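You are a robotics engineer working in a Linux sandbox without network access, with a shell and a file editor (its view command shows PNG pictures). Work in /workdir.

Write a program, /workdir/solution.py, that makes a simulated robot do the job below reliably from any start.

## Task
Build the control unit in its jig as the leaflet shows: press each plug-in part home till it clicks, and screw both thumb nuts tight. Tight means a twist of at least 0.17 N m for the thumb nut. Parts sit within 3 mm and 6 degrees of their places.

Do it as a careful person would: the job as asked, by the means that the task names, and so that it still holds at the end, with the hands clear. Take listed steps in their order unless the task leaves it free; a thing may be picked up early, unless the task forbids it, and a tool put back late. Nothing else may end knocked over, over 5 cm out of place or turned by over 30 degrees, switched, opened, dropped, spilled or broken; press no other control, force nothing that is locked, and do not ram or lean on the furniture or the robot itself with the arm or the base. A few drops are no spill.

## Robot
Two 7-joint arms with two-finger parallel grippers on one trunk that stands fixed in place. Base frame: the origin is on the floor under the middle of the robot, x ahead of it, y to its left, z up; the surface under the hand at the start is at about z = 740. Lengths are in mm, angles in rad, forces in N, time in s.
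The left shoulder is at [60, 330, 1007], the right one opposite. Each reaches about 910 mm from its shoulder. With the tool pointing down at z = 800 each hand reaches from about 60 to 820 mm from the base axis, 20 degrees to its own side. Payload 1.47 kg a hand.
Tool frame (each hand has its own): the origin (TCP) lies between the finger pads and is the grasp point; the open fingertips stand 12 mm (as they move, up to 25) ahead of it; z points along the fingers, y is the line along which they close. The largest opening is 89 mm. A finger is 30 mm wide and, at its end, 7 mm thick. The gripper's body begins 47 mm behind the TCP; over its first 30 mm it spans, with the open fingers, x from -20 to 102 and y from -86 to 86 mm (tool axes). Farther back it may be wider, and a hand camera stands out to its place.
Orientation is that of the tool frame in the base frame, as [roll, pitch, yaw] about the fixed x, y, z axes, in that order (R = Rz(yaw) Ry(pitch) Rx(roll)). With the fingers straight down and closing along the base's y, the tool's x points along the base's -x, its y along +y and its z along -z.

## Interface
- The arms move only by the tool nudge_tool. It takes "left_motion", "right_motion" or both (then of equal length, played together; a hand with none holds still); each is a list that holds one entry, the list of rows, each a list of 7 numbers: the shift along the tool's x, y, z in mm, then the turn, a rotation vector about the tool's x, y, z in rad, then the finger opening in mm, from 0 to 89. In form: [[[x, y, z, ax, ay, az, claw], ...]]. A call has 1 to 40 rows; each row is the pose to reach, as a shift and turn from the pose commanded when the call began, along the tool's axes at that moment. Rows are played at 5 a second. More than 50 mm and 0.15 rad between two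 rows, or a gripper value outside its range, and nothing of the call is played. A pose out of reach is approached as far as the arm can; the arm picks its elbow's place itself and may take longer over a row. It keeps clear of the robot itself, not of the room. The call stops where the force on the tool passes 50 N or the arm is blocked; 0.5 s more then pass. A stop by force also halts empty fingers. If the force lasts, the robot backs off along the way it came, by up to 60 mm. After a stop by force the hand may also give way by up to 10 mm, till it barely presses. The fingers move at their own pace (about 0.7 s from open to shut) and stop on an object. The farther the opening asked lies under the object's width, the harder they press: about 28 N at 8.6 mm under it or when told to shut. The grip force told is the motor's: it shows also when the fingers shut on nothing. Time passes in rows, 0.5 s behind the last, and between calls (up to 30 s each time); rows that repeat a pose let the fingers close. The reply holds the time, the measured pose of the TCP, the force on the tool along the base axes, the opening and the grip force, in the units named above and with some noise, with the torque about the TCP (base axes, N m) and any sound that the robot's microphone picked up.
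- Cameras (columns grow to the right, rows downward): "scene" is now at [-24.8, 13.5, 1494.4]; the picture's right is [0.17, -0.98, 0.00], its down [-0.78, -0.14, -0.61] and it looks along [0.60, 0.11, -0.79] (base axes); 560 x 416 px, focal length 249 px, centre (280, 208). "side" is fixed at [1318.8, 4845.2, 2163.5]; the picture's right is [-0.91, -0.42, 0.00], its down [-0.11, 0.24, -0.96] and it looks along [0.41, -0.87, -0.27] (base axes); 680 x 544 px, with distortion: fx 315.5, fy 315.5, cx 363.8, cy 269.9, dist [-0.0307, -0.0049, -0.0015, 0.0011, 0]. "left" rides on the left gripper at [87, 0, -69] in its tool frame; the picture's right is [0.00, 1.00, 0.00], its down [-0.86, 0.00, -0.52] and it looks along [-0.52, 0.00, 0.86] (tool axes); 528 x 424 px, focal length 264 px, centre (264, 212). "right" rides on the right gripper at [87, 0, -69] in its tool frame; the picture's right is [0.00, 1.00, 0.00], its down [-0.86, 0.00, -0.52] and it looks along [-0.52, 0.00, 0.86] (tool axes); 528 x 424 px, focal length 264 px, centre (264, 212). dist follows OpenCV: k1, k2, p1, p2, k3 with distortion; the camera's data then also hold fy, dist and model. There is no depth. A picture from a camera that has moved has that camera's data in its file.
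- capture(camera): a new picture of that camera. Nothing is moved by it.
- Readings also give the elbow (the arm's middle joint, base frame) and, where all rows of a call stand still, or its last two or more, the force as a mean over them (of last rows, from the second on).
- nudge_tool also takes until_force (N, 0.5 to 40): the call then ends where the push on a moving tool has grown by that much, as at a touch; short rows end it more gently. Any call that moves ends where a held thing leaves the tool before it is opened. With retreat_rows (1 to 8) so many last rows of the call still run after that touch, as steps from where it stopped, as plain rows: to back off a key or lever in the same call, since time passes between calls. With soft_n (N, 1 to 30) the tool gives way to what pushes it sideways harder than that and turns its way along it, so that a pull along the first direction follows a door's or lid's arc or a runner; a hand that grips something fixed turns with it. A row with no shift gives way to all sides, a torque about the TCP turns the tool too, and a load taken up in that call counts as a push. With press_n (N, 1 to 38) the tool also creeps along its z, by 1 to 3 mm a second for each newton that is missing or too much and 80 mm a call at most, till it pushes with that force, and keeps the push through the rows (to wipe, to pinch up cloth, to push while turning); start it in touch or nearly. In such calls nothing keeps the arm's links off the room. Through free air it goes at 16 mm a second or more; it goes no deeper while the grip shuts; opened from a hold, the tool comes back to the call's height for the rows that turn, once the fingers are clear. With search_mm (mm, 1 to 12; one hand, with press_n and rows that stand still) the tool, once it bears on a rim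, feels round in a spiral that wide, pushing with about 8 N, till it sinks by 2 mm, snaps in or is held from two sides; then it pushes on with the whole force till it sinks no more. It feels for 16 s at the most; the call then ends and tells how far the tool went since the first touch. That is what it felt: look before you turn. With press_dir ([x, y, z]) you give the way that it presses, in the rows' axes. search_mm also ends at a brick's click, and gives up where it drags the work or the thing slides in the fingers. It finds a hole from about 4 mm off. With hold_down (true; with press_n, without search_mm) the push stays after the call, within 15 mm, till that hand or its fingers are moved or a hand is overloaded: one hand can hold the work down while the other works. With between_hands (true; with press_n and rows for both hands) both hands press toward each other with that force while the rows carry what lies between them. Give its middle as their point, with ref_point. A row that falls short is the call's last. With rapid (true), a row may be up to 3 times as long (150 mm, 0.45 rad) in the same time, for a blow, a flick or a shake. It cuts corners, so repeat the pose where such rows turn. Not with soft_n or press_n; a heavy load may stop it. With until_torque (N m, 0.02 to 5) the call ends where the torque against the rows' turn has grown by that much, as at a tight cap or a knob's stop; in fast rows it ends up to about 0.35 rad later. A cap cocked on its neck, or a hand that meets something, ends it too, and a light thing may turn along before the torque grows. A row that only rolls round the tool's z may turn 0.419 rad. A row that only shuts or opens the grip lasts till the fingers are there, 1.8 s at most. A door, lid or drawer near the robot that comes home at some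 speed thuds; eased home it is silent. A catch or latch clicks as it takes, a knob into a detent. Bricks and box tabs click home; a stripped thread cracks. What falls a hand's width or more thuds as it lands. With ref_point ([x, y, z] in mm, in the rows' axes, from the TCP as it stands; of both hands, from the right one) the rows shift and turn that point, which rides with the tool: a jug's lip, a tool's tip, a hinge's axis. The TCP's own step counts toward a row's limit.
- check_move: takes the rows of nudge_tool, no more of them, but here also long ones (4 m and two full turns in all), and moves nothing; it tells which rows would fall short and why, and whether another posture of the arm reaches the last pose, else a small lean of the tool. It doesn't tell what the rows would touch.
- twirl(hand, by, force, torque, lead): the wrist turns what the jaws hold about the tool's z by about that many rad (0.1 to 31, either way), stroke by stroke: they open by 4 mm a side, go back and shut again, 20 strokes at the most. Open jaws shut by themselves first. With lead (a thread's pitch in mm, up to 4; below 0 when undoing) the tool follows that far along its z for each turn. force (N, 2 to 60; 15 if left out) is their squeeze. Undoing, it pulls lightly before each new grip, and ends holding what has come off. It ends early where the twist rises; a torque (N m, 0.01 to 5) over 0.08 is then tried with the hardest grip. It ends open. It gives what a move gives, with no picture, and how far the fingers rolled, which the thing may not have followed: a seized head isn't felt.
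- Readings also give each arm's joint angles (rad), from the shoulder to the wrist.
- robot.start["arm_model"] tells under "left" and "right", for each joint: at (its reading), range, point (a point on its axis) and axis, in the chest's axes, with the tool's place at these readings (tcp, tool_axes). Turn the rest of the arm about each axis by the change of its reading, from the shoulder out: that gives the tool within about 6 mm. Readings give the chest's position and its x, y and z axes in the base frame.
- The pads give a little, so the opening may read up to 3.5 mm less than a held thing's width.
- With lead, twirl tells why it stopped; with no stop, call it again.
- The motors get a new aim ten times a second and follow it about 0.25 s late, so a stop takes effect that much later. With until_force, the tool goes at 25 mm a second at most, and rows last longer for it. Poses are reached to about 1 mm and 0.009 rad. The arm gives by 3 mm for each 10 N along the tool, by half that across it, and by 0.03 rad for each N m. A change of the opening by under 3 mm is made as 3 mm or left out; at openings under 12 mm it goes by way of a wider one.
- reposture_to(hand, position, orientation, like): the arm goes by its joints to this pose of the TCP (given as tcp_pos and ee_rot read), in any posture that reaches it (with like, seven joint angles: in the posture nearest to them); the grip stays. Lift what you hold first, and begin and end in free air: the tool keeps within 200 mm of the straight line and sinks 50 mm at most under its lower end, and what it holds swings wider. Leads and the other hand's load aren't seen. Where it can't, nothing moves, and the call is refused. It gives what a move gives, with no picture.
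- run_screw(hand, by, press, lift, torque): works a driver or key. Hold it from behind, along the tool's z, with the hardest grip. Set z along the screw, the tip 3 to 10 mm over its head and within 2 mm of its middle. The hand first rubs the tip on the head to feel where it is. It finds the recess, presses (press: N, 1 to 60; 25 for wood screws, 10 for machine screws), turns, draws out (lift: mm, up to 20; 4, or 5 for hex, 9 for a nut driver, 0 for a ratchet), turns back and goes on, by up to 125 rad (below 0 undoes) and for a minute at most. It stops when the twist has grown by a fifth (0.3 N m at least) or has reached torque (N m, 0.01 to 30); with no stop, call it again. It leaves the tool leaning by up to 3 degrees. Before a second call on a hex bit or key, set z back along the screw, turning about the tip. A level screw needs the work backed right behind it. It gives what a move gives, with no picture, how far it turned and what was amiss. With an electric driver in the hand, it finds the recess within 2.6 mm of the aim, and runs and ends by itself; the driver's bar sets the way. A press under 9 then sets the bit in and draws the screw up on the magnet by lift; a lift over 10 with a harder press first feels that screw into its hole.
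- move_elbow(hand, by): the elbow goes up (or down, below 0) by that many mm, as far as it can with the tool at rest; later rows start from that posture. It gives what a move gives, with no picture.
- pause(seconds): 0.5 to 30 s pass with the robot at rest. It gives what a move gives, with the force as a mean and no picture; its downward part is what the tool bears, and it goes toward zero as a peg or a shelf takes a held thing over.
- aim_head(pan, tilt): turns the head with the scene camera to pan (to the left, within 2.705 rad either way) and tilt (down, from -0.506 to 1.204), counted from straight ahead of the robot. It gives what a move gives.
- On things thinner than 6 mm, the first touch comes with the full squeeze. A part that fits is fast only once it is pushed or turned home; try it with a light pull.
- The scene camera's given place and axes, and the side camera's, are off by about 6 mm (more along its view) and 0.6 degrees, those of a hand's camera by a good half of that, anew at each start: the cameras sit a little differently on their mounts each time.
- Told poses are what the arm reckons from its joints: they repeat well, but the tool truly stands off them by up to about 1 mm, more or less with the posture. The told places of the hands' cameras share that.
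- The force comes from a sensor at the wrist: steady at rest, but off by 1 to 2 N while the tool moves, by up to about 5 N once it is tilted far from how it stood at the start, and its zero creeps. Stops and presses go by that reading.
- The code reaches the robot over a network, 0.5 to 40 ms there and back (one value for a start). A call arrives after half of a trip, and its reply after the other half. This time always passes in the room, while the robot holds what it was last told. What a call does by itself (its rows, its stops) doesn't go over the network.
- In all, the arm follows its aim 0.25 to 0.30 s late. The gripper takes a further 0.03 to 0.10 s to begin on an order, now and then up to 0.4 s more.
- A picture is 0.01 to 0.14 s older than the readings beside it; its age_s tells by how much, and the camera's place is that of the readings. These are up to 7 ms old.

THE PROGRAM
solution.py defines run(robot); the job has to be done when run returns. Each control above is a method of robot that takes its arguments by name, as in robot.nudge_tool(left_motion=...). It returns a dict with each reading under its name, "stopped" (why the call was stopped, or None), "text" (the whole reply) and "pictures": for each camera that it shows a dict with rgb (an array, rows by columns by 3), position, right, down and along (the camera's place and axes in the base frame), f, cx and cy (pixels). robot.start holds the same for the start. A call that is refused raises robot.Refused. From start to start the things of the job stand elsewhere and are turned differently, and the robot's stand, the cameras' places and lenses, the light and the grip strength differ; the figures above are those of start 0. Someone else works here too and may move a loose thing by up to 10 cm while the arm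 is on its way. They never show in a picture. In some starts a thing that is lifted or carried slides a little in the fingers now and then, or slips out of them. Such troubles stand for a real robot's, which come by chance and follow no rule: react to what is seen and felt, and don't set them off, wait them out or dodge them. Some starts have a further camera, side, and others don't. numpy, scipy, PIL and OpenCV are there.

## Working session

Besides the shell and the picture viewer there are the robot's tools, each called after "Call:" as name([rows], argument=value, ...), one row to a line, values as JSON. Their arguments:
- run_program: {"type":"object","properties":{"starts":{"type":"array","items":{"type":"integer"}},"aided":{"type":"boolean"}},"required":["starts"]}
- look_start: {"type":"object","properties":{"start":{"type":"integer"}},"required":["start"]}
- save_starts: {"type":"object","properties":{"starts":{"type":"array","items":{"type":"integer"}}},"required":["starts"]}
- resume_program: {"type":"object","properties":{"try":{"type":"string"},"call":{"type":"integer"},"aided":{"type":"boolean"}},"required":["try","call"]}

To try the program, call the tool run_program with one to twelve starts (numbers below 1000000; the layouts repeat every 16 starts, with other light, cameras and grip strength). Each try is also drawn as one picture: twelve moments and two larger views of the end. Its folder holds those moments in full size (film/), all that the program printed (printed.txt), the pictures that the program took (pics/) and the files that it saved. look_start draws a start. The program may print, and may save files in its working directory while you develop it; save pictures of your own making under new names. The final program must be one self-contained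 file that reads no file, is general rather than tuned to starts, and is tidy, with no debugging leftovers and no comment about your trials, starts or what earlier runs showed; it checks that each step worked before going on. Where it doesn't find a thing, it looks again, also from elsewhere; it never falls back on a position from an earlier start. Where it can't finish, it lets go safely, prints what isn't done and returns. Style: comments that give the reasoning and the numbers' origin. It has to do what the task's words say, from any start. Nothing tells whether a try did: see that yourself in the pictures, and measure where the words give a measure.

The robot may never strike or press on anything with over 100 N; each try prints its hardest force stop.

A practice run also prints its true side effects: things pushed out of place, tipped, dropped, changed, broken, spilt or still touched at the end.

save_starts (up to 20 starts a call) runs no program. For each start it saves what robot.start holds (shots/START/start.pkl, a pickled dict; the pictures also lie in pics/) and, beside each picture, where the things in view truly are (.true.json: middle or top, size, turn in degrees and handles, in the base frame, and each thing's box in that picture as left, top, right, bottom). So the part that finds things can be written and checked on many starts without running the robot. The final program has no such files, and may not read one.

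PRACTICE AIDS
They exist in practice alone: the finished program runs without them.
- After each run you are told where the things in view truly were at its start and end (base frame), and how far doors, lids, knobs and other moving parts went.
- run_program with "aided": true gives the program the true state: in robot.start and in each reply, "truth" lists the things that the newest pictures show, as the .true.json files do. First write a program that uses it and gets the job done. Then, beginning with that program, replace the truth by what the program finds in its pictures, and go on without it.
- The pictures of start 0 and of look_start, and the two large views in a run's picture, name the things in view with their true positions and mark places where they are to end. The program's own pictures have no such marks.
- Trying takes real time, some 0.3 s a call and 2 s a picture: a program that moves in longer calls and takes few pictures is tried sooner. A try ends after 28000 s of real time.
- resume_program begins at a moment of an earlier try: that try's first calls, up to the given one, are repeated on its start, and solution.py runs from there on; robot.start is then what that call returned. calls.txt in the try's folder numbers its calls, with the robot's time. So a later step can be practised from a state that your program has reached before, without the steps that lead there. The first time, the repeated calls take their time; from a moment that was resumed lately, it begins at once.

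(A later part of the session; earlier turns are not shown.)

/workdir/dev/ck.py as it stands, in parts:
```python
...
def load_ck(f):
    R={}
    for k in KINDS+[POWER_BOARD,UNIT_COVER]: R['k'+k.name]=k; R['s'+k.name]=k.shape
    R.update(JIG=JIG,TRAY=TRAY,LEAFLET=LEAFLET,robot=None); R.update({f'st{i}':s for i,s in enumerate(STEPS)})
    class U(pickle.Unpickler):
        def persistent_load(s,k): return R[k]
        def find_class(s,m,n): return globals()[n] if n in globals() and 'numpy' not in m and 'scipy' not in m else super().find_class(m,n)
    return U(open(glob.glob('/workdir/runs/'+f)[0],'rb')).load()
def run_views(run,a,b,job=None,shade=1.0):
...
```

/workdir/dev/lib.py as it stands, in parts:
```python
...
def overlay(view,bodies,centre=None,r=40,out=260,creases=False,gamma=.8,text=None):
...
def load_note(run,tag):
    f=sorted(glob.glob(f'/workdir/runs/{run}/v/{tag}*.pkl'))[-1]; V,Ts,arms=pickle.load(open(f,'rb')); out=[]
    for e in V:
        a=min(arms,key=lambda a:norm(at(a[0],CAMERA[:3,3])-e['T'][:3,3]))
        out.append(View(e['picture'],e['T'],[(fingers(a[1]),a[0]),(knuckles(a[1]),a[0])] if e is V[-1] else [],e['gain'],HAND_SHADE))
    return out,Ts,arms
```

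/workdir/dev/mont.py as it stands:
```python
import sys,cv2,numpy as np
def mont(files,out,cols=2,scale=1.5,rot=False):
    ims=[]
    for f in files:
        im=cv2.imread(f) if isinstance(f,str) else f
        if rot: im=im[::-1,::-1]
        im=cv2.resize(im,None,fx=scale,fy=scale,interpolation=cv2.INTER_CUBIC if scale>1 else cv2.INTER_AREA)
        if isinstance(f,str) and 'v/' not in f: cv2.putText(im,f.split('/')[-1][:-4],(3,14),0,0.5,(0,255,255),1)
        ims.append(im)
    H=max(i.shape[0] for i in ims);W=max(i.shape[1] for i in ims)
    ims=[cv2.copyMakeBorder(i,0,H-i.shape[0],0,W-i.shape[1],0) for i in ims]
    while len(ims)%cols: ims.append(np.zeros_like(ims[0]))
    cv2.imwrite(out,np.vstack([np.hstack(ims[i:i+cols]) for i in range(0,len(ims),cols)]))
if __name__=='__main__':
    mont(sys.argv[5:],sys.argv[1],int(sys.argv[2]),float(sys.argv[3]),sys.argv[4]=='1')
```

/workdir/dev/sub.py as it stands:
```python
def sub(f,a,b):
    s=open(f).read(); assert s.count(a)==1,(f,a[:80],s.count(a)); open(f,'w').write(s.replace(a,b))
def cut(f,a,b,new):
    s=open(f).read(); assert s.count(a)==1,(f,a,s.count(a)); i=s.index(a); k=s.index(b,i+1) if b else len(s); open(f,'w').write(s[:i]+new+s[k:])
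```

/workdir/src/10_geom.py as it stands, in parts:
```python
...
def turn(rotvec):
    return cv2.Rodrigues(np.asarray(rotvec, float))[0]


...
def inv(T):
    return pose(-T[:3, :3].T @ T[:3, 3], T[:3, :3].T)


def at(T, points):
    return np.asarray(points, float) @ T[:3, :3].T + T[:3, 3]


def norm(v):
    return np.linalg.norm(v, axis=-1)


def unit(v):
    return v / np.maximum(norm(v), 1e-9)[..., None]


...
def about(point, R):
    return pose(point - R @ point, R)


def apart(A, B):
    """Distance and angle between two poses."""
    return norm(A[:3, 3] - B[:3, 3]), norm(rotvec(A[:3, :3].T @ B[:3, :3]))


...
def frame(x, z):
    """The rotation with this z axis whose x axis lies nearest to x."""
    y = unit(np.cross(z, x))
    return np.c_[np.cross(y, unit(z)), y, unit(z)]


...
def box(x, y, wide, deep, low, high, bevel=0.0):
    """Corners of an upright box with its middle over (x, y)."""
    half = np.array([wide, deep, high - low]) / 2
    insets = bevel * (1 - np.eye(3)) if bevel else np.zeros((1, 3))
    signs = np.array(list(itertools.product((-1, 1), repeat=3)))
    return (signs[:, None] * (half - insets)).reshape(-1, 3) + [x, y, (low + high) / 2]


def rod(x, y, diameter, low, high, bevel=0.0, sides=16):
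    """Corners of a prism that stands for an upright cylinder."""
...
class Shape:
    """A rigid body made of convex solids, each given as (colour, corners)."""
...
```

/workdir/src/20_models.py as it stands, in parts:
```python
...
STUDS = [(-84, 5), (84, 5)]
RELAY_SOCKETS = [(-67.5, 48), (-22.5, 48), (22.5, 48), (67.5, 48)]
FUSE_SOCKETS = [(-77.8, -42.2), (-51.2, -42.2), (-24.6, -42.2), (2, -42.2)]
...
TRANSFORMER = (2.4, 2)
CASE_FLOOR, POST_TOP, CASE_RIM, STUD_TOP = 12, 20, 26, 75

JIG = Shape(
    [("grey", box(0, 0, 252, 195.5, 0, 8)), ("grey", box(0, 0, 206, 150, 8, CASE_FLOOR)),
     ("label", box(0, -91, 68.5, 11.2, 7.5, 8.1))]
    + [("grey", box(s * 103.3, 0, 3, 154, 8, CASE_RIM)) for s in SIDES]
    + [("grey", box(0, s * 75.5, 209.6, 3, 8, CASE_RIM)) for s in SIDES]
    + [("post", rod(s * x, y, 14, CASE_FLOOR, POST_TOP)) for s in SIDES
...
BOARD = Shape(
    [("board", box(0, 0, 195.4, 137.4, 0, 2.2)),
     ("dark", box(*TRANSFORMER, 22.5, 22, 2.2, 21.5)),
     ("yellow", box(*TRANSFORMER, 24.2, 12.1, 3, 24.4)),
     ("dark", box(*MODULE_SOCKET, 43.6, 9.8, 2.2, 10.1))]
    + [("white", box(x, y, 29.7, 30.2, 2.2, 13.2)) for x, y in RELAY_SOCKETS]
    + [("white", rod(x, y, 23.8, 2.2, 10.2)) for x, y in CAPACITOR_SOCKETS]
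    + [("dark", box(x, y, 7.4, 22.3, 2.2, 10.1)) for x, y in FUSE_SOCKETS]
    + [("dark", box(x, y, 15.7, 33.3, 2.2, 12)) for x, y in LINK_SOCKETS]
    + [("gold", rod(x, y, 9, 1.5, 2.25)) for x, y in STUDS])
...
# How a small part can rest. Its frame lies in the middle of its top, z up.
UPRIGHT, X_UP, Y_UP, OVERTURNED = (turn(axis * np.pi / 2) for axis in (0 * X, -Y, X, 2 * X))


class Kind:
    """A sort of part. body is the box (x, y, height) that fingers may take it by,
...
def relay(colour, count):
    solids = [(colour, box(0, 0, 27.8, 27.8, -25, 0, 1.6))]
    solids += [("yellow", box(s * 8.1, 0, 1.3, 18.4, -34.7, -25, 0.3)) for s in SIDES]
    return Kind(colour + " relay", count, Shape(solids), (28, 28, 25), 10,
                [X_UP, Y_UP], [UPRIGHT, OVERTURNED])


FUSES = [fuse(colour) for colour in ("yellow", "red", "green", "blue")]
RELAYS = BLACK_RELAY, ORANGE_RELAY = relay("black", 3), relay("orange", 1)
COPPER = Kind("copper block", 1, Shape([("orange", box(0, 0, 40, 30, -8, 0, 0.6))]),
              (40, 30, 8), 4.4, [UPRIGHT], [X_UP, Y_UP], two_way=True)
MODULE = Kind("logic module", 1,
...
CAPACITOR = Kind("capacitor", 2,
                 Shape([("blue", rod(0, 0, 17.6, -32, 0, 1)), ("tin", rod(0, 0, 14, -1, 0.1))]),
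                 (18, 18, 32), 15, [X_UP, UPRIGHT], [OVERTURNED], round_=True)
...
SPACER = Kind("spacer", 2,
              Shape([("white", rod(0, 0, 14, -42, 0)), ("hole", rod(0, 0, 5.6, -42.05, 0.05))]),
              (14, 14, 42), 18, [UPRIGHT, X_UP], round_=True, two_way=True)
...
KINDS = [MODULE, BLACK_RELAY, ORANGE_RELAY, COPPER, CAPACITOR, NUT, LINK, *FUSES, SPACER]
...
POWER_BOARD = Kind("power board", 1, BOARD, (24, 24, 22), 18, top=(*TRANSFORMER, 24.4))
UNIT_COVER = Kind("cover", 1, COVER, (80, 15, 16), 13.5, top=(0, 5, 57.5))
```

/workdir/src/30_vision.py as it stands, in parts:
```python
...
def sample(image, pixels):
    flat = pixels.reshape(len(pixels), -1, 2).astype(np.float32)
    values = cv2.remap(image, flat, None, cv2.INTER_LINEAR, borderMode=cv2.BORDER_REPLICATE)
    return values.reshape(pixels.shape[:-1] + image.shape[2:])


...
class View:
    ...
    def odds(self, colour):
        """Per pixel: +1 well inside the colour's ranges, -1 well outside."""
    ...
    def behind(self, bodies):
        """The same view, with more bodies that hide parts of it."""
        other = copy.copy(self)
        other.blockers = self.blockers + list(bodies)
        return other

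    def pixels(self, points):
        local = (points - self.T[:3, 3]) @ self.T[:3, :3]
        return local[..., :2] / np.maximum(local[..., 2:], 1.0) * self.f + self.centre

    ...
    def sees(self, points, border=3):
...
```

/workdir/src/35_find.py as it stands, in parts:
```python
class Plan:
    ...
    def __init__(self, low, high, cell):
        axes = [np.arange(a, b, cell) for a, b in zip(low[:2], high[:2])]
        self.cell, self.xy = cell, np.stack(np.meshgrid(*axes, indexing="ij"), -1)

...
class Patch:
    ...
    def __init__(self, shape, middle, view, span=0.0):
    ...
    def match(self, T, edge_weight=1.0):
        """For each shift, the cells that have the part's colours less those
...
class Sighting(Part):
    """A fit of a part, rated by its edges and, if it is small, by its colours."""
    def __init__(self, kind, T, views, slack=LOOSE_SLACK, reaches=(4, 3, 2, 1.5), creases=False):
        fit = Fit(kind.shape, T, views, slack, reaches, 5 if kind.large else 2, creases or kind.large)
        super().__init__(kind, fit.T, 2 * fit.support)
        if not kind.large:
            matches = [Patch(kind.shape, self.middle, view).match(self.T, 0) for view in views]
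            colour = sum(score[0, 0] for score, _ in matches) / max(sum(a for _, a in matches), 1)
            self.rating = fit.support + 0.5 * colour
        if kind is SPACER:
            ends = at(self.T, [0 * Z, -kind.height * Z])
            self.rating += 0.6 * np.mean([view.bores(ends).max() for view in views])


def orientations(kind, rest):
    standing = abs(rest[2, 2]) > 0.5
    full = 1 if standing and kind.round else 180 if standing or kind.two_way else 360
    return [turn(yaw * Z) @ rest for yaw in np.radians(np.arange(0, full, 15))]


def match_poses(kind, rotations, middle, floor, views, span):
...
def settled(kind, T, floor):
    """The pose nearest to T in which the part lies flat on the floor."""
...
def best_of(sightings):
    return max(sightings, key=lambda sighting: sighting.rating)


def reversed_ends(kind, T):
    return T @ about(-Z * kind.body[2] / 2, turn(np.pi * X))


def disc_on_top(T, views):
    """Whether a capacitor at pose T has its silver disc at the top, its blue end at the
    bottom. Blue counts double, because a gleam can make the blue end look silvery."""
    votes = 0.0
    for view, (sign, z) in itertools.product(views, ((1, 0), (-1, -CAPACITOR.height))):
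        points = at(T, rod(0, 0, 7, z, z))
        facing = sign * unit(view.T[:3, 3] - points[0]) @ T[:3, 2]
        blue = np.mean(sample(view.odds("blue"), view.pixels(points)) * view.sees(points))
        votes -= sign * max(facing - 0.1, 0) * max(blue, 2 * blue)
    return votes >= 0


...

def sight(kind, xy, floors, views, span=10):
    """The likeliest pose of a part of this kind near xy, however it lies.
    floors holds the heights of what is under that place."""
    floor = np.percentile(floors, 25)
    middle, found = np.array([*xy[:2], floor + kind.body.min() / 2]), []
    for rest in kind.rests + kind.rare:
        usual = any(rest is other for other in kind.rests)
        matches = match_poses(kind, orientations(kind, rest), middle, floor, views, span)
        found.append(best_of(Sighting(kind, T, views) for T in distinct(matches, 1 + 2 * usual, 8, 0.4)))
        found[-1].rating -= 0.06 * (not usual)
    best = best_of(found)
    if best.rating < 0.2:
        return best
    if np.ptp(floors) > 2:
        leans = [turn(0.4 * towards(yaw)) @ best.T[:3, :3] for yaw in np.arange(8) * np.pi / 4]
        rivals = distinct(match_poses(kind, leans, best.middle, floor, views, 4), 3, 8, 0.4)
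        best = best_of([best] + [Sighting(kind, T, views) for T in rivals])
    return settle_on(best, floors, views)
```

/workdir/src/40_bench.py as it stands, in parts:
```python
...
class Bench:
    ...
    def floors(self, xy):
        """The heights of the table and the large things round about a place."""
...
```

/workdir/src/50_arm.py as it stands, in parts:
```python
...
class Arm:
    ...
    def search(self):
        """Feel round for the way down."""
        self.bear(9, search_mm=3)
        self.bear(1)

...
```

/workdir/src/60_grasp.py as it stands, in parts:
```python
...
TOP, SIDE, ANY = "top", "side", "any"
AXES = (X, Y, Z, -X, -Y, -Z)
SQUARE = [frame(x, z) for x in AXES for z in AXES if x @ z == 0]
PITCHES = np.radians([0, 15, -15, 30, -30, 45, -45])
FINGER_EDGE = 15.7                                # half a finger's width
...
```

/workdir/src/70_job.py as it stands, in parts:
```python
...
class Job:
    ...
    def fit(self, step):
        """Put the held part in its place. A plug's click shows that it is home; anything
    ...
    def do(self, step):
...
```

```bash
cd /workdir/dev; python - <<'EOF'
from sub import *
f='/workdir/src/20_models.py'
cut(f,'RELAY_SOCKETS =','CASE_FLOOR, POST_TOP','''RELAY_SOCKETS = [(-69, 48), (-23, 48), (23, 48), (69, 48)]
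FUSE_SOCKETS = [(-79, -43), (-52, -43), (-25, -43), (2, -43)]
LINK_SOCKETS = [(40, -43), (76, -43)]
CAPACITOR_SOCKETS = [(-56, 2), (-28, 2)]
MODULE_SOCKET = (46, 2)
TRANSFORMER = (2, 2)
''')
sub(f,'box(0, 0, 195.4, 137.4, 0, 2.2)','box(0, 0, 196, 138, 0, 2.2)')
sub(f,'43.6, 9.8, 2.2, 10.1','44, 10, 2.2, 10'); sub(f,'29.7, 30.2, 2.2, 13.2','30, 30, 2.2, 13'); sub(f,'23.8, 2.2, 10.2','24, 2.2, 10')
sub(f,'7.4, 22.3, 2.2, 10.1','7.5, 23, 2.2, 10'); sub(f,'15.7, 33.3, 2.2, 12','16, 34, 2.2, 12')
EOF
cd ..; W=130 dev/lg 017_start49 930 950;  W=130 dev/lg 017_start54 1358 1395 | grep -v 'bear 1 '; grep -h refit runs/017_start54/log.txt | tail -7 | sed 's/  */ /g'; W=130 dev/lg 017_start53 83 90;  W=130 dev/lg 017_start53 143 170; grep -A1 -h '^--- \(934\|1365\|1376\|1387\)$' runs/017_start{49,54}/texts.txt | grep went; cd dev; cat > t4.py <<'EOF'
from ck import *
ims=[]
for run,tag,kind in [('017_start49','093?',SPACER),('017_start54','136?',SPACER),('017_start54','137?',SPACER),('017_start53','008?',COPPER),('017_start54','013?',COPPER)]:
    views,Ts,arms=load_note(run,tag+'_base')
    v=views[0]
    ims.append(overlay(v,[(kind.shape,Ts[0]),(JIG,Ts[1])],Ts[0][:3,3]-kind.height*Z,70,420,True,.6,tag))
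cv2.imwrite('/workdir/v/m.png',np.vstack([np.hstack(ims[:3]),np.hstack(ims[3:]+[0*ims[0]])]))
EOF
python t4.py
```

```text
[930] held spacer [12.2 3.9 11.9 3.9 3.3 3.7] [0 0 -0.9] [0. -0.004 -0.]
[933] lowered [0.4 -0.4 10.8]
[934] bear 9 {'search_mm': 3} [5. 5.6 7.8] [613.1 164.3 821.2] 13
[935] bear 1 {} [7.7 4.9 0.9] [612.9 164.6 821.5] 13
[936] searched [-1.6 -1.9 9.9]
spacer: it doesn't go down into its place
[941] held spacer [12. 4.6 6.2 3.5 3.1 3.6] [-0.072 -0.005 0.056] [0. 0.004 0.]
[944] lowered [-0.1 -0.4 0.4]
[947] after spacer 0.78 [-0.1 0.3 0.]
[1361] held spacer [12.1 11.9 5.9 3.4 3. 3.5] [0.048 -0.003 0.006] [0 -0.003 -0.]
[1364] lowered [0.3 0.3 10.2]
[1365] bear 9 {'search_mm': 3} [1.6 0 -1.] [512.4 114.7 820.9] 13
[1367] searched [-1.3 -1. 9.5]
spacer: it doesn't go down into its place
[1372] held spacer [11.8 10.3 5.9 3.2 2.7 3.4] [-0.1 0 0.2] [0. 0.008 0.]
[1375] lowered [0.5 0.5 10.1]
[1376] bear 9 {'search_mm': 3} [4.7 -3.1 8.3] [512.9 115.2 821.3] 13
[1378] searched [-0.6 0.6 10.]
spacer: it doesn't go down into its place
[1383] held spacer [12.2 10.2 6.3 3.3 3. 3.7] [0.088 -0.004 -0.055] [0 -0.005 0.]
[1386] lowered [0.8 0.3 9.9]
[1387] bear 9 {'search_mm': 3} [0.5 0 -1.6] [514. 113.7 820.] 13
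[1389] searched [0.5 -1.3 0.8]
[1392] after spacer 0.75 [0.6 0.3 0.]
[1336] refit 0.38 [-0.3 -1.2 -0.4] [-0. -0. 0.]
[1361] refit 0.39 [-0.5 0.5 -0. ] [-0. 0. -0.]
[1372] refit 0.34 [-0.3 -0.6 -0. ] [-0. 0. -0.001]
[1383] refit 0.36 [0.2 0.5 0.1] [-0. -0. -0.001]
[1411] refit 0.33 [-0.027 -0.027 0.092] [-0. -0. 0.]
[1468] refit 0.44 [ 0.1 -0.4 -0.1] [-0. -0. 0.]
[1523] refit 0.33 [-0.2 -0.7 0.2] [-0. 0. 0.]
[84] held copper block [9.6 9.6 9.5 3.8 5.5 3.4] [-0.4 0 0.1] [0. 0.002 -0.]
[86] lowered [0.5 0.1 2.4]
[87] bear 9 {'search_mm': 3} [-0.5 2.1 3.7] [611.5 253.3 785.8] 0
[88] bear 1 {} [-0.3 -0.7 0.7] [611. 250.9 785.5] 0
[89] searched [1.4 0.2 4.3]
copper block: it doesn't go down into its place
[147] held power board [4.1 3.7 4.6 4. 3.6 3.9] [-0.2 -0.1 -0.2] [-0.003 0.003 -0.001]
[150] lowered [-0.1 0.5 5.3]
[151] bear 9 {'search_mm': 3} [11.4 2.2 4.] [610.8 246.8 796.7] 0
[152] bear 1 {} [9.9 2.8 0.4] [610.1 247. 796.9] 0
[153] searched [-0.6 -0.9 4.2]
power board: it doesn't go down into its place
[158] held power board [7.4 7.3 6.4 7.2 3.6 7.1] [-0.4 0.3 4.] [0.017 0.025 -0.007]
[161] lowered [-0.4 -0.8 37.6]
[162] bear 9 {'search_mm': 3} [0.3 0 0.2] [610.8 249.5 796.] 0
[163] bear 1 {} [-0.4 -0.4 -0.1] [611.6 249.4 796.] 0
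[164] searched [0.4 -1.1 -0.5]
[167] after power board 0.75 [0.6 -0.1 -0.]
the left tool went since the first touch: [-2.2, -1.7, -0.9]
the left tool went since the first touch: [-1.9, -1.5, -0.6]
the left tool went since the first touch: [-1.2, 0.3, -0.1]
the left tool went since the first touch: [-0.5, -1.8, -1.4]
```

View /workdir/v/m.png

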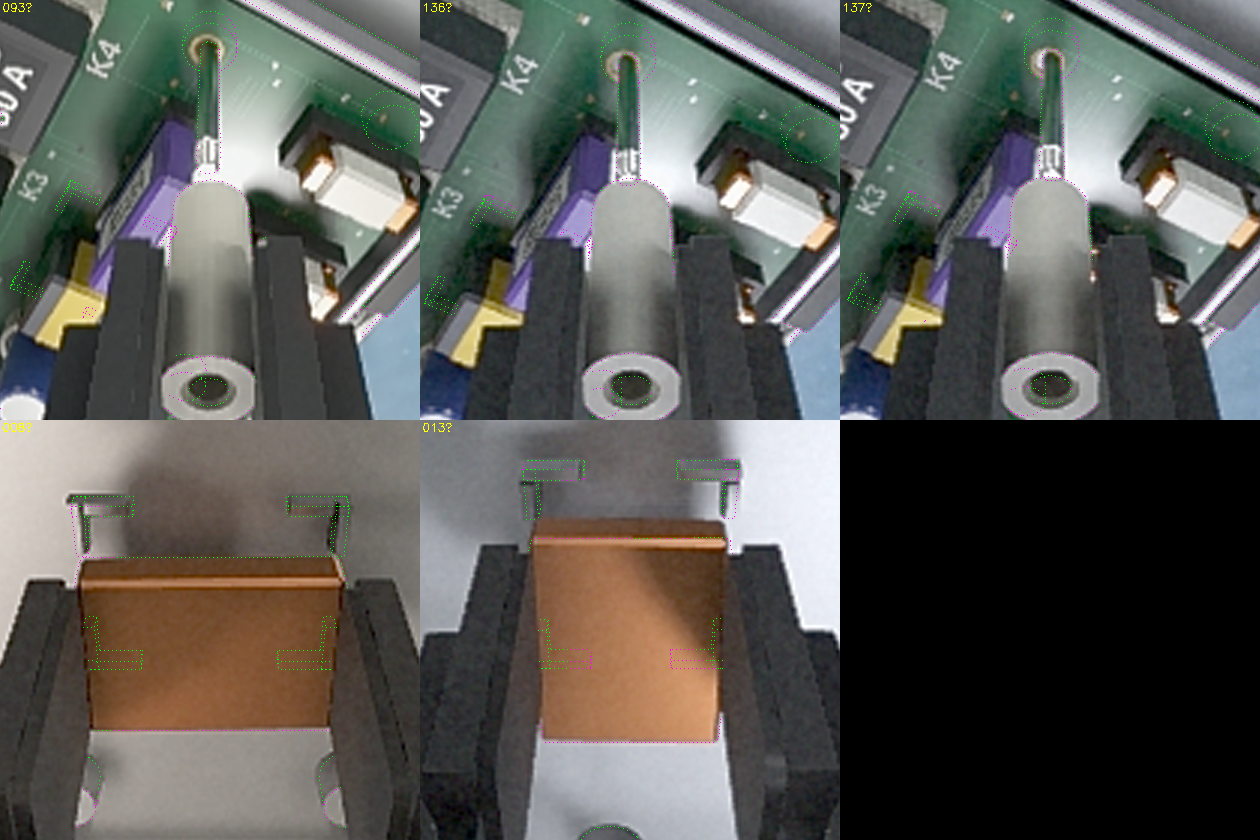

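```bash
cd /workdir; W=150 dev/lg 017_start49 950 985 | sed 's/; the comm.*//'; dev/rp 017_start49 964 972;  W=150 dev/lg 017_start53 125 147; dev/rp 017_start53 148 162; dev/rp 017_start54 909 913; W=150 dev/lg 017_start54 165 225 | sed 's/; the comm.*//'; python dev/mont.py v/m.png 3 0.7 0 runs/017_start49/v/096?_base0.png runs/017_start49/v/097?_base0.png runs/017_start53/v/0147_base0.png runs/017_start53/v/0158_base0.png runs/017_start54/v/0910_take1.png
```

```text
[953] settle 0.54 [810. 586.9 741.4]
[958] take cover left cost 4.55 rating 0.88 moved [-0.1 -0.2 -0.7] [0.002 0.002 0.]
[969] held cover [6.7 6.6 6.5 6.1 6.5 6.1] [-1.2 0.2 -0.3] [0.004 0.002 0.002]
cover: the left arm stopped: stopped in row 4 (left hand): the arm was blocked
[977] held cover [3. 3. 4.4 4.2 11.2 4.1] [-3.6 -0.3 -8.5] [0 0.1 -0.]
[980] lowered [0.7 0 2.3]
[981] bear 9 {'search_mm': 3} [-0.7 -0.5 -0.2] [612.2 246.8 835.8] 13
[982] bear 1 {} [-0.1 -0.8 -1.] [612.2 246.8 835.8] 13
[983] searched [-1.9 2.8 -0.8]
964 t=1406.5 reposture_to left 0 p=[704.0,457.2,1030.8] F=[-0.3,0.1,-1.9] gap=16.1 g=28.3
965 t=1409.0 reposture_to left 0 p=[615.7,281.8,1070.0] F=[-0.5,-0.9,-3.1] gap=16.1 g=27.8
966 t=1411.2 left 8 p=[615.0,280.9,887.7] F=[-0.7,-0.7,-3.4] gap=16.1 g=28.2
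968 t=1412.5 left 4 p=[618.8,280.4,872.3] F=[-3.3,26.1,11.5] gap=16.5 g=28.0
970 t=1414.7 left 4 p=[618.9,275.5,863.2] F=[-1.6,3.7,-1.9] gap=16.1 g=28.2 {row 4: the arm was blocked; the commanded pose is now the measured one'}
971 t=1417.9 left 13 {uf: 20} p=[618.9,314.9,906.0] F=[-0.3,-0.7,-3.3] gap=16.1 g=28.3
972 t=1418.7 left 1 p=[618.9,314.6,910.3] F=[-0.6,-0.7,-3.3] gap=16.1 g=27.9
[128] settle 0.51 [531.3 620.2 741.3]
[132] settle 0.5 [531.3 620.6 740.9]
[137] take power board left cost 1.33 rating 0.8 moved [-0.5 -0.2 -0.9] [0.001 0.002 -0.001]
[147] held power board [4.1 3.7 4.6 4. 3.6 3.9] [-0.2 -0.1 -0.2] [-0.003 0.003 -0.001]
148 t=222.1 left 2 p=[612.0,248.2,851.9] F=[0.1,-0.6,-0.9] gap=24.0 g=27.1
149 t=224.4 left 9 {uf: 5} p=[612.5,247.7,844.0] F=[-0.4,0.0,0.9] gap=24.0 g=27.4
150 t=227.5 left 14 {uf: 8} p=[611.5,248.2,796.9] F=[-0.1,0.1,1.3] gap=24.0 g=27.3 {row 13: TOUCH}
151 t=244.7 left 8 {'press_n': 9,'search_mm': 3} p=[610.8,246.9,795.8] F=[11.4,2.2,4.0] gap=24.4 g=27.7 {'the left tool went since the first touch': [
152 t=246.8 left 8 {'press_n': 1} p=[610.1,247.1,796.0] F=[9.9,2.8,0.4] gap=24.4 g=27.8
153 t=248.7 left 5 {uf: 8} p=[610.2,247.4,795.9] F=[0.7,-0.5,-1.7] gap=24.4 g=28.0 {row 5: TOUCH}
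154 t=251.6 left 12 {uf: 20} p=[608.6,248.9,855.4] F=[-0.2,-0.3,-1.5] gap=24.0 g=27.2
155 t=253.0 left 4 p=[610.8,197.2,893.5] F=[-0.1,-0.5,-1.6] gap=24.0 g=27.1
157 t=254.8 left 6 p=[611.9,247.2,858.8] F=[-0.1,-0.4,-1.4] gap=24.0 g=27.6
159 t=256.1 left 1 p=[611.0,248.2,854.8] F=[0.2,-0.4,-1.4] gap=24.0 g=27.9
160 t=258.4 left 9 {uf: 5} p=[611.4,248.1,846.6] F=[-0.1,-0.4,-1.3] gap=24.0 g=27.1
161 t=260.0 left 14 {uf: 8} p=[610.8,247.1,833.3] F=[-0.5,-1.4,-1.2] gap=24.0 g=27.5 {row 5: TOUCH}
162 t=265.0 left 8 {'press_n': 9,'search_mm': 3} p=[610.9,249.0,795.2] F=[0.3,0.0,0.2] gap=24.0 g=27.0 {row 8: it sank and bears again,or is held from
909 t=1387.1 right 6 p=[374.6,67.1,779.0] F=[-0.1,0.3,-0.9] gap=32.8 g=0.2
911 t=1388.9 right 6 {uf: 6} p=[375.1,67.9,767.2] F=[0.0,0.3,-0.7] gap=32.8 g=0.0
912 t=1390.0 right 1 p=[375.2,67.6,767.4] F=[-0.2,0.4,-1.1] gap=18.7 g=23.3 {row 1: the force on the tool passed its limit at 50 N (the readings are f
913 t=1391.5 right 5 {uf: 15} p=[374.6,67.8,788.0] F=[-0.1,0.3,-1.0] gap=18.7 g=23.9
[167] after copper block 0.87 [-0.1 -0.5 -0.]
[173] settle 0.48 [531. 511.8 740.3]
[178] take power board left cost 1.31 rating 0.8 moved [-0.1 0.3 -0.8] [0.001 0.001 0.001]
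power board: the left arm stopped: stopped (left hand): the held thing left the tool
[188] settle 0.38 [562. 434.1 741.1]
[192] settle 0.46 [562.3 434.5 741.]
[197] take power board left cost 1.35 rating 0.79 moved [-0.1 0.3 -0.6] [0.001 0 -0.002]
power board: the left arm stopped: stopped in row 4 (left hand): the held thing left the tool
[206] settle 0.43 [557.3 436.2 741.3]
[211] take power board left cost 1.35 rating 0.79 moved [-0.1 0.5 -1.] [0 0.001 -0.]
[220] held power board [6.9 6.8 6.8 6.7 6.2 3.8] [-0.1 0 0.2] [0.003 0 -0.001]
[223] lowered [-0.1 0.3 0.1]
```

View /workdir/v/m.png

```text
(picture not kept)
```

```bash
cd /workdir; for d in runs/017_start*; do for n in $(grep 'left the tool' $d/replies.txt | cut -d' ' -f1); do echo "${d##*start} $(W=88 dev/rp $(basename $d) $((n-2)) $n | sed 's/ F=.*gap/ gap/; s/{.*}//; s/{.*//' | tr '\n' '|')"; done; done | cut -c1-200
```

```text
48 255 t=380.3 right 5  p=[524.9,-24.2,792.8] gap=17.6 g=24.6|256 t=381.6 right 4 p=[524.5,-24.0,910.3] gap=17.6 g=25.0|257 t=383.1 reposture_to right 0 p=[516.9,-22.5,901.1] gap=7.5 g=0.0 |
49 560 t=816.2 left 1 p=[567.6,327.8,814.3] gap=4.8 g=26.7|561 t=818.1 left 9  p=[567.9,327.9,812.1] gap=0.0 g=22.4 |
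50 417 t=635.5 right 1 p=[792.0,-129.4,776.5] gap=34.8 g=24.4|418 t=637.0 right 5  p=[792.2,-129.1,796.2] gap=34.8 g=24.4|419 t=638.7 right 4 p=[792.0,-128.6,911.6] gap=24.7 g=0.1 |
50 471 t=716.8 reposture_to right 0 p=[299.7,-480.9,1000.4] gap=42.0 g=0.1|472 t=717.8 right 2 p=[300.0,-480.7,1000.1] gap=42.0 g=0.1|473 t=719.0 left 2 p=[500.1,-86.2,909.8] gap=18.0 g=0.0 |
50 548 t=837.5 left 1 p=[557.0,176.2,814.2] gap=28.1 g=25.4|549 t=839.1 left 5  p=[557.0,175.9,834.0] gap=28.1 g=25.2|550 t=840.3 left 3 p=[556.5,176.6,909.7] gap=18.0 g=0.0 |
51 577 t=834.7 right 6  p=[571.1,45.5,772.7] gap=32.9 g=0.0|578 t=836.4 right 1 p=[571.4,46.8,775.9] gap=9.6 g=0.0 |
51 597 t=863.9 right 1 p=[572.9,41.9,783.1] gap=27.6 g=0.0|598 t=865.7 right 6  p=[573.1,41.7,772.5] gap=27.6 g=0.1|599 t=867.5 right 1 p=[572.6,42.9,775.4] gap=7.9 g=0.1 |
52 151 t=231.5 right 5  p=[730.2,-216.2,785.1] gap=39.9 g=28.1|152 t=233.8 right 5 p=[730.4,-216.1,909.6] gap=39.9 g=27.0|153 t=235.8 reposture_to right 0 p=[706.2,-204.8,906.6] gap=29.0 g=0.0 |
52 458 t=688.2 right 1 p=[549.3,-183.0,854.7] gap=41.9 g=0.0|459 t=689.6 right 4 p=[549.7,-240.2,911.5] gap=41.9 g=0.0|460 t=692.0 reposture_to right 0 p=[317.0,-469.6,997.9] gap=41.9 g=0.1|
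52 531 t=793.8 right 5  p=[559.9,-269.8,805.8] gap=28.1 g=24.8|532 t=795.2 right 4 p=[560.0,-269.7,910.6] gap=28.1 g=24.8|533 t=796.9 reposture_to right 0 p=[543.0,-241.2,896.0] gap=18.2 g=0.|
53 382 t=582.0 right 5  p=[729.8,-225.5,793.3] gap=28.1 g=26.1|383 t=583.4 right 4 p=[730.0,-225.9,909.7] gap=22.3 g=2.0 |384 t=584.0 reposture_to right 0 p=[730.0,-225.8,910.0] gap=17.6 g=0.2|
53 398 t=604.2 left 5  p=[736.4,207.7,792.0] gap=28.3 g=25.3|399 t=605.6 left 4 p=[736.4,207.4,908.7] gap=28.3 g=25.1|400 t=607.8 reposture_to left 0 p=[678.6,82.2,910.3] gap=18.0 g=0.0 |
53 678 t=1008.4 right 5  p=[813.7,-128.3,792.1] gap=18.8 g=24.0|679 t=1009.8 right 4 p=[812.8,-128.8,910.1] gap=18.8 g=24.0|680 t=1015.6 reposture_to right 0 p=[500.4,-278.9,911.0] gap=8.8 g=0.1|
53 834 t=1251.4 left 2 p=[599.3,-33.9,909.0] gap=4.8 g=25.9|835 t=1254.0 reposture_to left 0 p=[516.3,273.2,908.6] gap=4.8 g=27.0|836 t=1255.3 left 3 p=[515.9,273.6,855.6] gap=0.0 g=22.2 |
53 943 t=1422.7 left 6  p=[574.4,101.8,766.4] gap=32.4 g=0.1|944 t=1423.7 left 1 p=[574.3,102.1,766.1] gap=9.2 g=0.0 |
54 96 t=154.6 left 1 p=[454.6,-128.4,773.1] gap=40.0 g=25.7|97 t=156.1 left 5  p=[454.2,-128.3,792.9] gap=40.0 g=26.1|98 t=158.4 left 12 p=[457.7,102.0,818.8] gap=29.9 g=0.0 |
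54 138 t=221.1 left 2 p=[510.0,190.2,787.6] gap=29.1 g=24.7|139 t=223.1 left 9  p=[510.1,189.9,784.9] gap=19.5 g=0.0 |
54 181 t=293.6 left 5  p=[532.9,509.6,791.6] gap=23.9 g=27.2|182 t=295.0 left 4 p=[532.9,509.9,909.1] gap=23.9 g=27.1|183 t=296.4 reposture_to left 0 p=[555.6,315.7,909.2] gap=13.5 g=0.1 |
54 199 t=314.6 left 1 p=[563.9,432.8,771.2] gap=23.9 g=26.6|200 t=316.1 left 5  p=[563.7,433.1,791.3] gap=23.9 g=26.8|201 t=317.5 left 4 p=[563.8,432.8,908.6] gap=14.0 g=0.2 |
55 199 t=293.1 right 1 p=[733.8,-172.9,766.5] gap=18.0 g=23.2|200 t=294.6 right 5  p=[733.5,-173.1,787.4] gap=18.0 g=23.4|201 t=295.9 right 5 p=[732.8,-173.3,881.0] gap=8.1 g=0.1 |
55 973 t=1392.5 left 1 p=[661.4,476.9,800.1] gap=80.0 g=27.2|974 t=1394.1 left 5  p=[661.2,477.2,819.9] gap=80.0 g=27.3|975 t=1395.5 left 4 p=[661.3,477.4,909.2] gap=70.1 g=0.1 |
```

```bash
cd /workdir/dev; cat >> ck.py <<'EOF'
import re
KK={k.name:k for k in KINDS+[POWER_BOARD,UNIT_COVER]}
def takes(pat,name):
    for d in sorted(glob.glob('/workdir/runs/'+pat)):
        run=os.path.basename(d); L=open(d+'/log.txt').read().split('\n'); job=load_ck(run+'/ck_*')
        for i,l in enumerate(L):
            m=re.match(r'\[(\d+)\] take (.*) (left|right) cost ([\d.]+) rating (\S+)',l)
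            if not m or not re.search(name,m[2]): continue
            n=int(m[1]); views,Ts,arms=load_note(run,f'{n:04d}_take'); a=arms[m[3]=='right']; o=arms[m[3]!='right']; arm=getattr(job,m[3]); M=views[1].T@inv(a[0]@arm.mount)
            for v in views: v.blockers=[(f(x[1]),T) for x,T in ((a,v.T@inv(arm.mount)),(o,M@o[0])) for f in (fingers,knuckles)]
            yield run[-2:],n,KK[m[2]],float(m[4]),Ts[0],views
EOF
cat > t7.py <<'EOF'
from ck import *
SW=[R@turn(a*Z) for R in (UPRIGHT,OVERTURNED,X_UP,X_UP.T,Y_UP,Y_UP.T) for a in (0,np.pi/2)]
out=[]
for s,n,kind,cost,T,views in takes('017*','relay'):
    r=np.array([Sighting(kind,T@about(-Z*12.5,R),views,(3,3,3,.003,.003,.02),(4,2,1.5)).rating for R in SW])
    out.append((r[0]-r[1:].max(),s,n,cost,r[0],r[1:].argmax()+1))
for o in sorted(out)[:22]: print('%.2f'%o[0],o[1],o[2],o[3],'%.2f'%o[4],o[5])
print(len(out),np.median([o[0] for o in out]))
EOF
time python t7.py
```

```text
-0.39 50 589 3.83 0.64 10
-0.18 52 549 3.02 0.80 3
-0.15 50 622 3.01 0.70 2
-0.05 50 546 2.18 0.65 3
-0.05 50 601 0.0 0.78 8
-0.02 53 623 3.43 0.89 2
-0.01 52 480 4.2 0.65 8
-0.01 50 380 0.0 1.02 1
-0.00 52 340 0.0 0.76 1
-0.00 48 603 0.0 0.77 1
-0.00 53 635 0.0 0.92 1
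-0.00 52 493 0.0 0.81 1
-0.00 52 406 0.0 0.87 1
0.00 55 504 0.0 0.89 1
0.00 48 437 0.0 0.78 1
0.00 50 500 2.55 0.63 1
0.00 54 636 0.0 0.87 1
0.00 50 563 2.41 0.48 1
0.00 51 364 0.0 0.84 1
0.00 49 470 0.0 0.93 1
0.00 48 554 0.0 0.80 1
0.00 51 495 0.0 0.81 1
83 0.0314804418447755
real	0m23.283s
user	0m20.848s
sys	0m0.733s
```

```bash
cd /workdir/dev; cat > t8.py <<'EOF'
from ck import *
SW=[R@turn(a*Z) for R in (UPRIGHT,OVERTURNED,X_UP,X_UP.T,Y_UP,Y_UP.T) for a in (0,np.pi/2)]
rows=[]
for s,n,kind,cost,T,views in takes('017_start50','relay'):
    if n in (500,546):
        S=[Sighting(kind,T@about(-Z*12.5,R),views,(3,3,3,.003,.003,.02),(4,2,1.5)) for R in SW]
        print(np.array([x.rating for x in S]))
        ims=[overlay(v,[(kind.shape,S[2].T)],S[2].middle,60,260,False,.6) for v in views]
        for v in views:
            w=copy.copy(v); w.raw=(np.dstack([v.odds('yellow'),v.odds('yellow'),v.odds('black')]).clip(0,1)*255).astype(np.uint8); ims.append(overlay(w,[],S[2].middle,60,260))
        rows.append(np.hstack(ims))
job=load_ck('017_start50/ck_*done7*'); V=run_views('017_start50',494,496,job)+run_views('017_start50',578,586,job); print([v.n for v in V])
ims=[]
for v in V[:2]+V[-2:]:
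    for l in open('/workdir/runs/017_start50/truth.txt'):
        if l.startswith(f'{v.n} '): t=min([t for t in json.loads(l.split(' ',1)[1]) if 'black relay' in t['name']],key=lambda t:norm(t['centre']-v.T[:3,3])); print(t)
    ims.append(overlay(v,[],t['centre'],45,260,False,.6))
rows.append(np.hstack(ims))
cv2.imwrite('/workdir/v/m.png',np.vstack(rows))
EOF
python t8.py
```

```text
[0.63 0.63 0.58 0.49 0.4  0.46 0.23 0.39 0.33 0.32 0.33 0.32]
[0.65 0.64 0.49 0.7  0.33 0.35 0.31 0.33 0.56 0.57 0.44 0.25]
[494, 496, 579, 581]
{'name': 'black relay', 'centre': [438.0, -149.0, 767.0], 'size': [28.0, 28.0, 35.0], 'yaw': -33.0, 'tilt': 162, 'foot_top_z': [746.0, 788.0]}
{'name': 'black relay', 'centre': [438.0, -149.0, 767.0], 'size': [28.0, 28.0, 35.0], 'yaw': -33.0, 'tilt': 162, 'foot_top_z': [746.0, 788.0]}
{'name': 'black relay', 'centre': [457.0, -98.0, 763.0], 'size': [28.0, 28.0, 35.0], 'yaw': 133.0, 'tilt': 180, 'foot_top_z': [746.0, 781.0]}
{'name': 'black relay', 'centre': [457.0, -98.0, 763.0], 'size': [28.0, 28.0, 35.0], 'yaw': 133.0, 'tilt': 180, 'foot_top_z': [746.0, 781.0]}
```

View /workdir/v/m.png

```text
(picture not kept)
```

```bash
cd /workdir/dev; grep -n 'SQUARE\|AXES' ../src/[0-5]*.py; python - <<'EOF'
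from sub import *
f='/workdir/src/35_find.py'
cut(f,'def disc_on_top','def sight(','''def disc_votes(T, view):
    """How much it looks as if a capacitor at pose T had its silver disc at the top, its blue
    end at the bottom. Blue counts double, because a gleam can make the blue end look silvery."""
    votes = 0.0
    for sign, z in ((1, 0), (-1, -CAPACITOR.height)):
        points = at(T, rod(0, 0, 7, z, z))
        facing = sign * unit(view.T[:3, 3] - points[0]) @ T[:3, 2]
        blue = np.mean(sample(view.odds("blue"), view.pixels(points)) * view.sees(points))
        votes -= sign * max(facing - 0.1, 0) * max(blue, 2 * blue)
    return votes


def blade_votes(T, view):
    """How much brass shows where a relay at pose T has its blades. A blade that
    mirrors the mat or lies in shadow shows none, so its absence counts less."""
    points = at(T, list(itertools.product((-8.1, 8.1), range(-8, 9, 4), (-28, -31, -34))))
    brass = sample(cv2.dilate(view.odds("yellow"), np.ones((3, 3))), view.pixels(points))
    return np.mean(np.maximum(brass, -0.25) * view.behind([(RELAY_BODY, T)]).sees(points))


def oriented(kind, T, views):
    """A capacitor's or a relay's body has much the same outline every way round. Of those
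    poses, the one that its disc or its blades speak for; T keeps the benefit of the doubt."""
    if kind is CAPACITOR:
        votes, turns = disc_votes, [OVERTURNED]
    elif kind in RELAYS:
        votes, turns = blade_votes, SQUARE
    else:
        return T
    poses = [T] + [T @ about(-Z * kind.body[2] / 2, R) for R in turns]
    return max(poses, key=lambda other: sum(votes(other, view) for view in views) + 0.02 * (other is T))


def settle_on(part, floors, views):
    """Fit a part anew, each end first. It lies flat unless it clearly leans and has
    something to lean on."""
    kind, found = part.kind, []
    for T in [part.T] + [reversed_ends(kind, part.T)] * (not kind.two_way):
        leaning = Sighting(kind, oriented(kind, T, views), views, reaches=(3, 2, 1.5))
        leaning.rating -= 0.05 if np.ptp(floors) > 2 else 0.2
        lowest = at(leaning.T, kind.shape.points)[:, 2].min()
        flat = settled(kind, leaning.T, floors[abs(floors - lowest).argmin()])
        found.append(Sighting(kind, flat, views, (3, 3, 0.3, 0.001, 0.001, 0.2), (3, 2, 1.5)))
        if np.greater(apart(flat, leaning.T), (3, 0.12)).any():     # more than the fit's own error
            found.append(leaning)
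    return best_of(found)


''')
sub(f,'''        super().__init__(kind, fit.T, 2 * fit.support)
''','''        super().__init__(kind, fit.T, 2 * fit.support)
        self.support = fit.support
''')
sub(f,'''for view in views])


def orientations''','''for view in views])

    @property
    def present(self):
        """Glare can wash the colour out, so a clear outline where it is expected will do."""
        return self.rating > 0.22 or self.support > 0.2


def orientations''')
sub('/workdir/src/60_grasp.py','''AXES = (X, Y, Z, -X, -Y, -Z)
SQUARE = [frame(x, z) for x in AXES for z in AXES if x @ z == 0]
''','')
f='/workdir/src/20_models.py'
sub(f,'''(0 * X, -Y, X, 2 * X))
''','''(0 * X, -Y, X, 2 * X))
AXES = (X, Y, Z, -X, -Y, -Z)
SQUARE = [frame(x, z) for x in AXES for z in AXES if x @ z == 0]     # all 24 turns of a cube
''')
sub(f,'''relay("orange", 1)
''','''relay("orange", 1)
RELAY_BODY = Shape([("black", BLACK_RELAY.shape.corners[0])])
''')
EOF
cat > t7.py <<'EOF'
from ck import *
SW=[R@turn(a*Z) for R in (UPRIGHT,OVERTURNED,X_UP,X_UP.T,Y_UP,Y_UP.T) for a in (0,np.pi/2)]
out=[]
for s,n,kind,cost,T,views in takes('017*','relay'):
    r=np.array([sum(blade_votes(T@about(-Z*12.5,R),v) for v in views) for R in SW])
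    out.append((r[0]-r[1:].max(),s,n,cost,r[0],r[1:].argmax()+1,kind.name[0]))
for o in sorted(o for o in out if o[3])[:14]+sorted(o for o in out if not o[3])[:8]: print('%.2f'%o[0],o[1],o[2],o[3],'%.2f'%o[4],o[5],o[6])
print(len(out),np.median([o[0] for o in out]))
EOF
time python t7.py
```

```text
-1.98 50 589 3.83 -0.50 8 b
-1.97 50 546 2.18 -0.02 3 b
-1.57 50 500 2.55 -0.04 2 b
-0.94 50 563 2.41 -0.02 2 b
-0.23 53 601 2.49 -0.23 10 b
-0.10 52 443 3.81 1.63 1 b
-0.08 54 503 1.24 0.08 1 b
-0.04 49 312 4.35 1.95 1 b
-0.00 51 286 3.64 1.97 1 b
-0.00 55 445 3.77 1.98 1 b
0.00 48 425 3.43 2.00 1 b
0.00 48 523 1.29 0.00 1 b
0.00 50 318 4.23 2.00 1 b
0.00 50 453 3.43 2.00 1 b
-0.03 53 474 0.0 0.00 1 o
0.00 48 437 0.0 -0.01 1 b
0.00 48 485 0.0 -0.01 1 o
0.00 48 554 0.0 -0.01 1 b
0.00 48 603 0.0 -0.01 1 b
0.00 49 422 0.0 -0.01 1 b
0.00 49 470 0.0 -0.01 1 b
0.00 50 380 0.0 -0.01 1 o
83 0.000101327896
real	0m3.952s
user	0m3.631s
sys	0m0.278s
```

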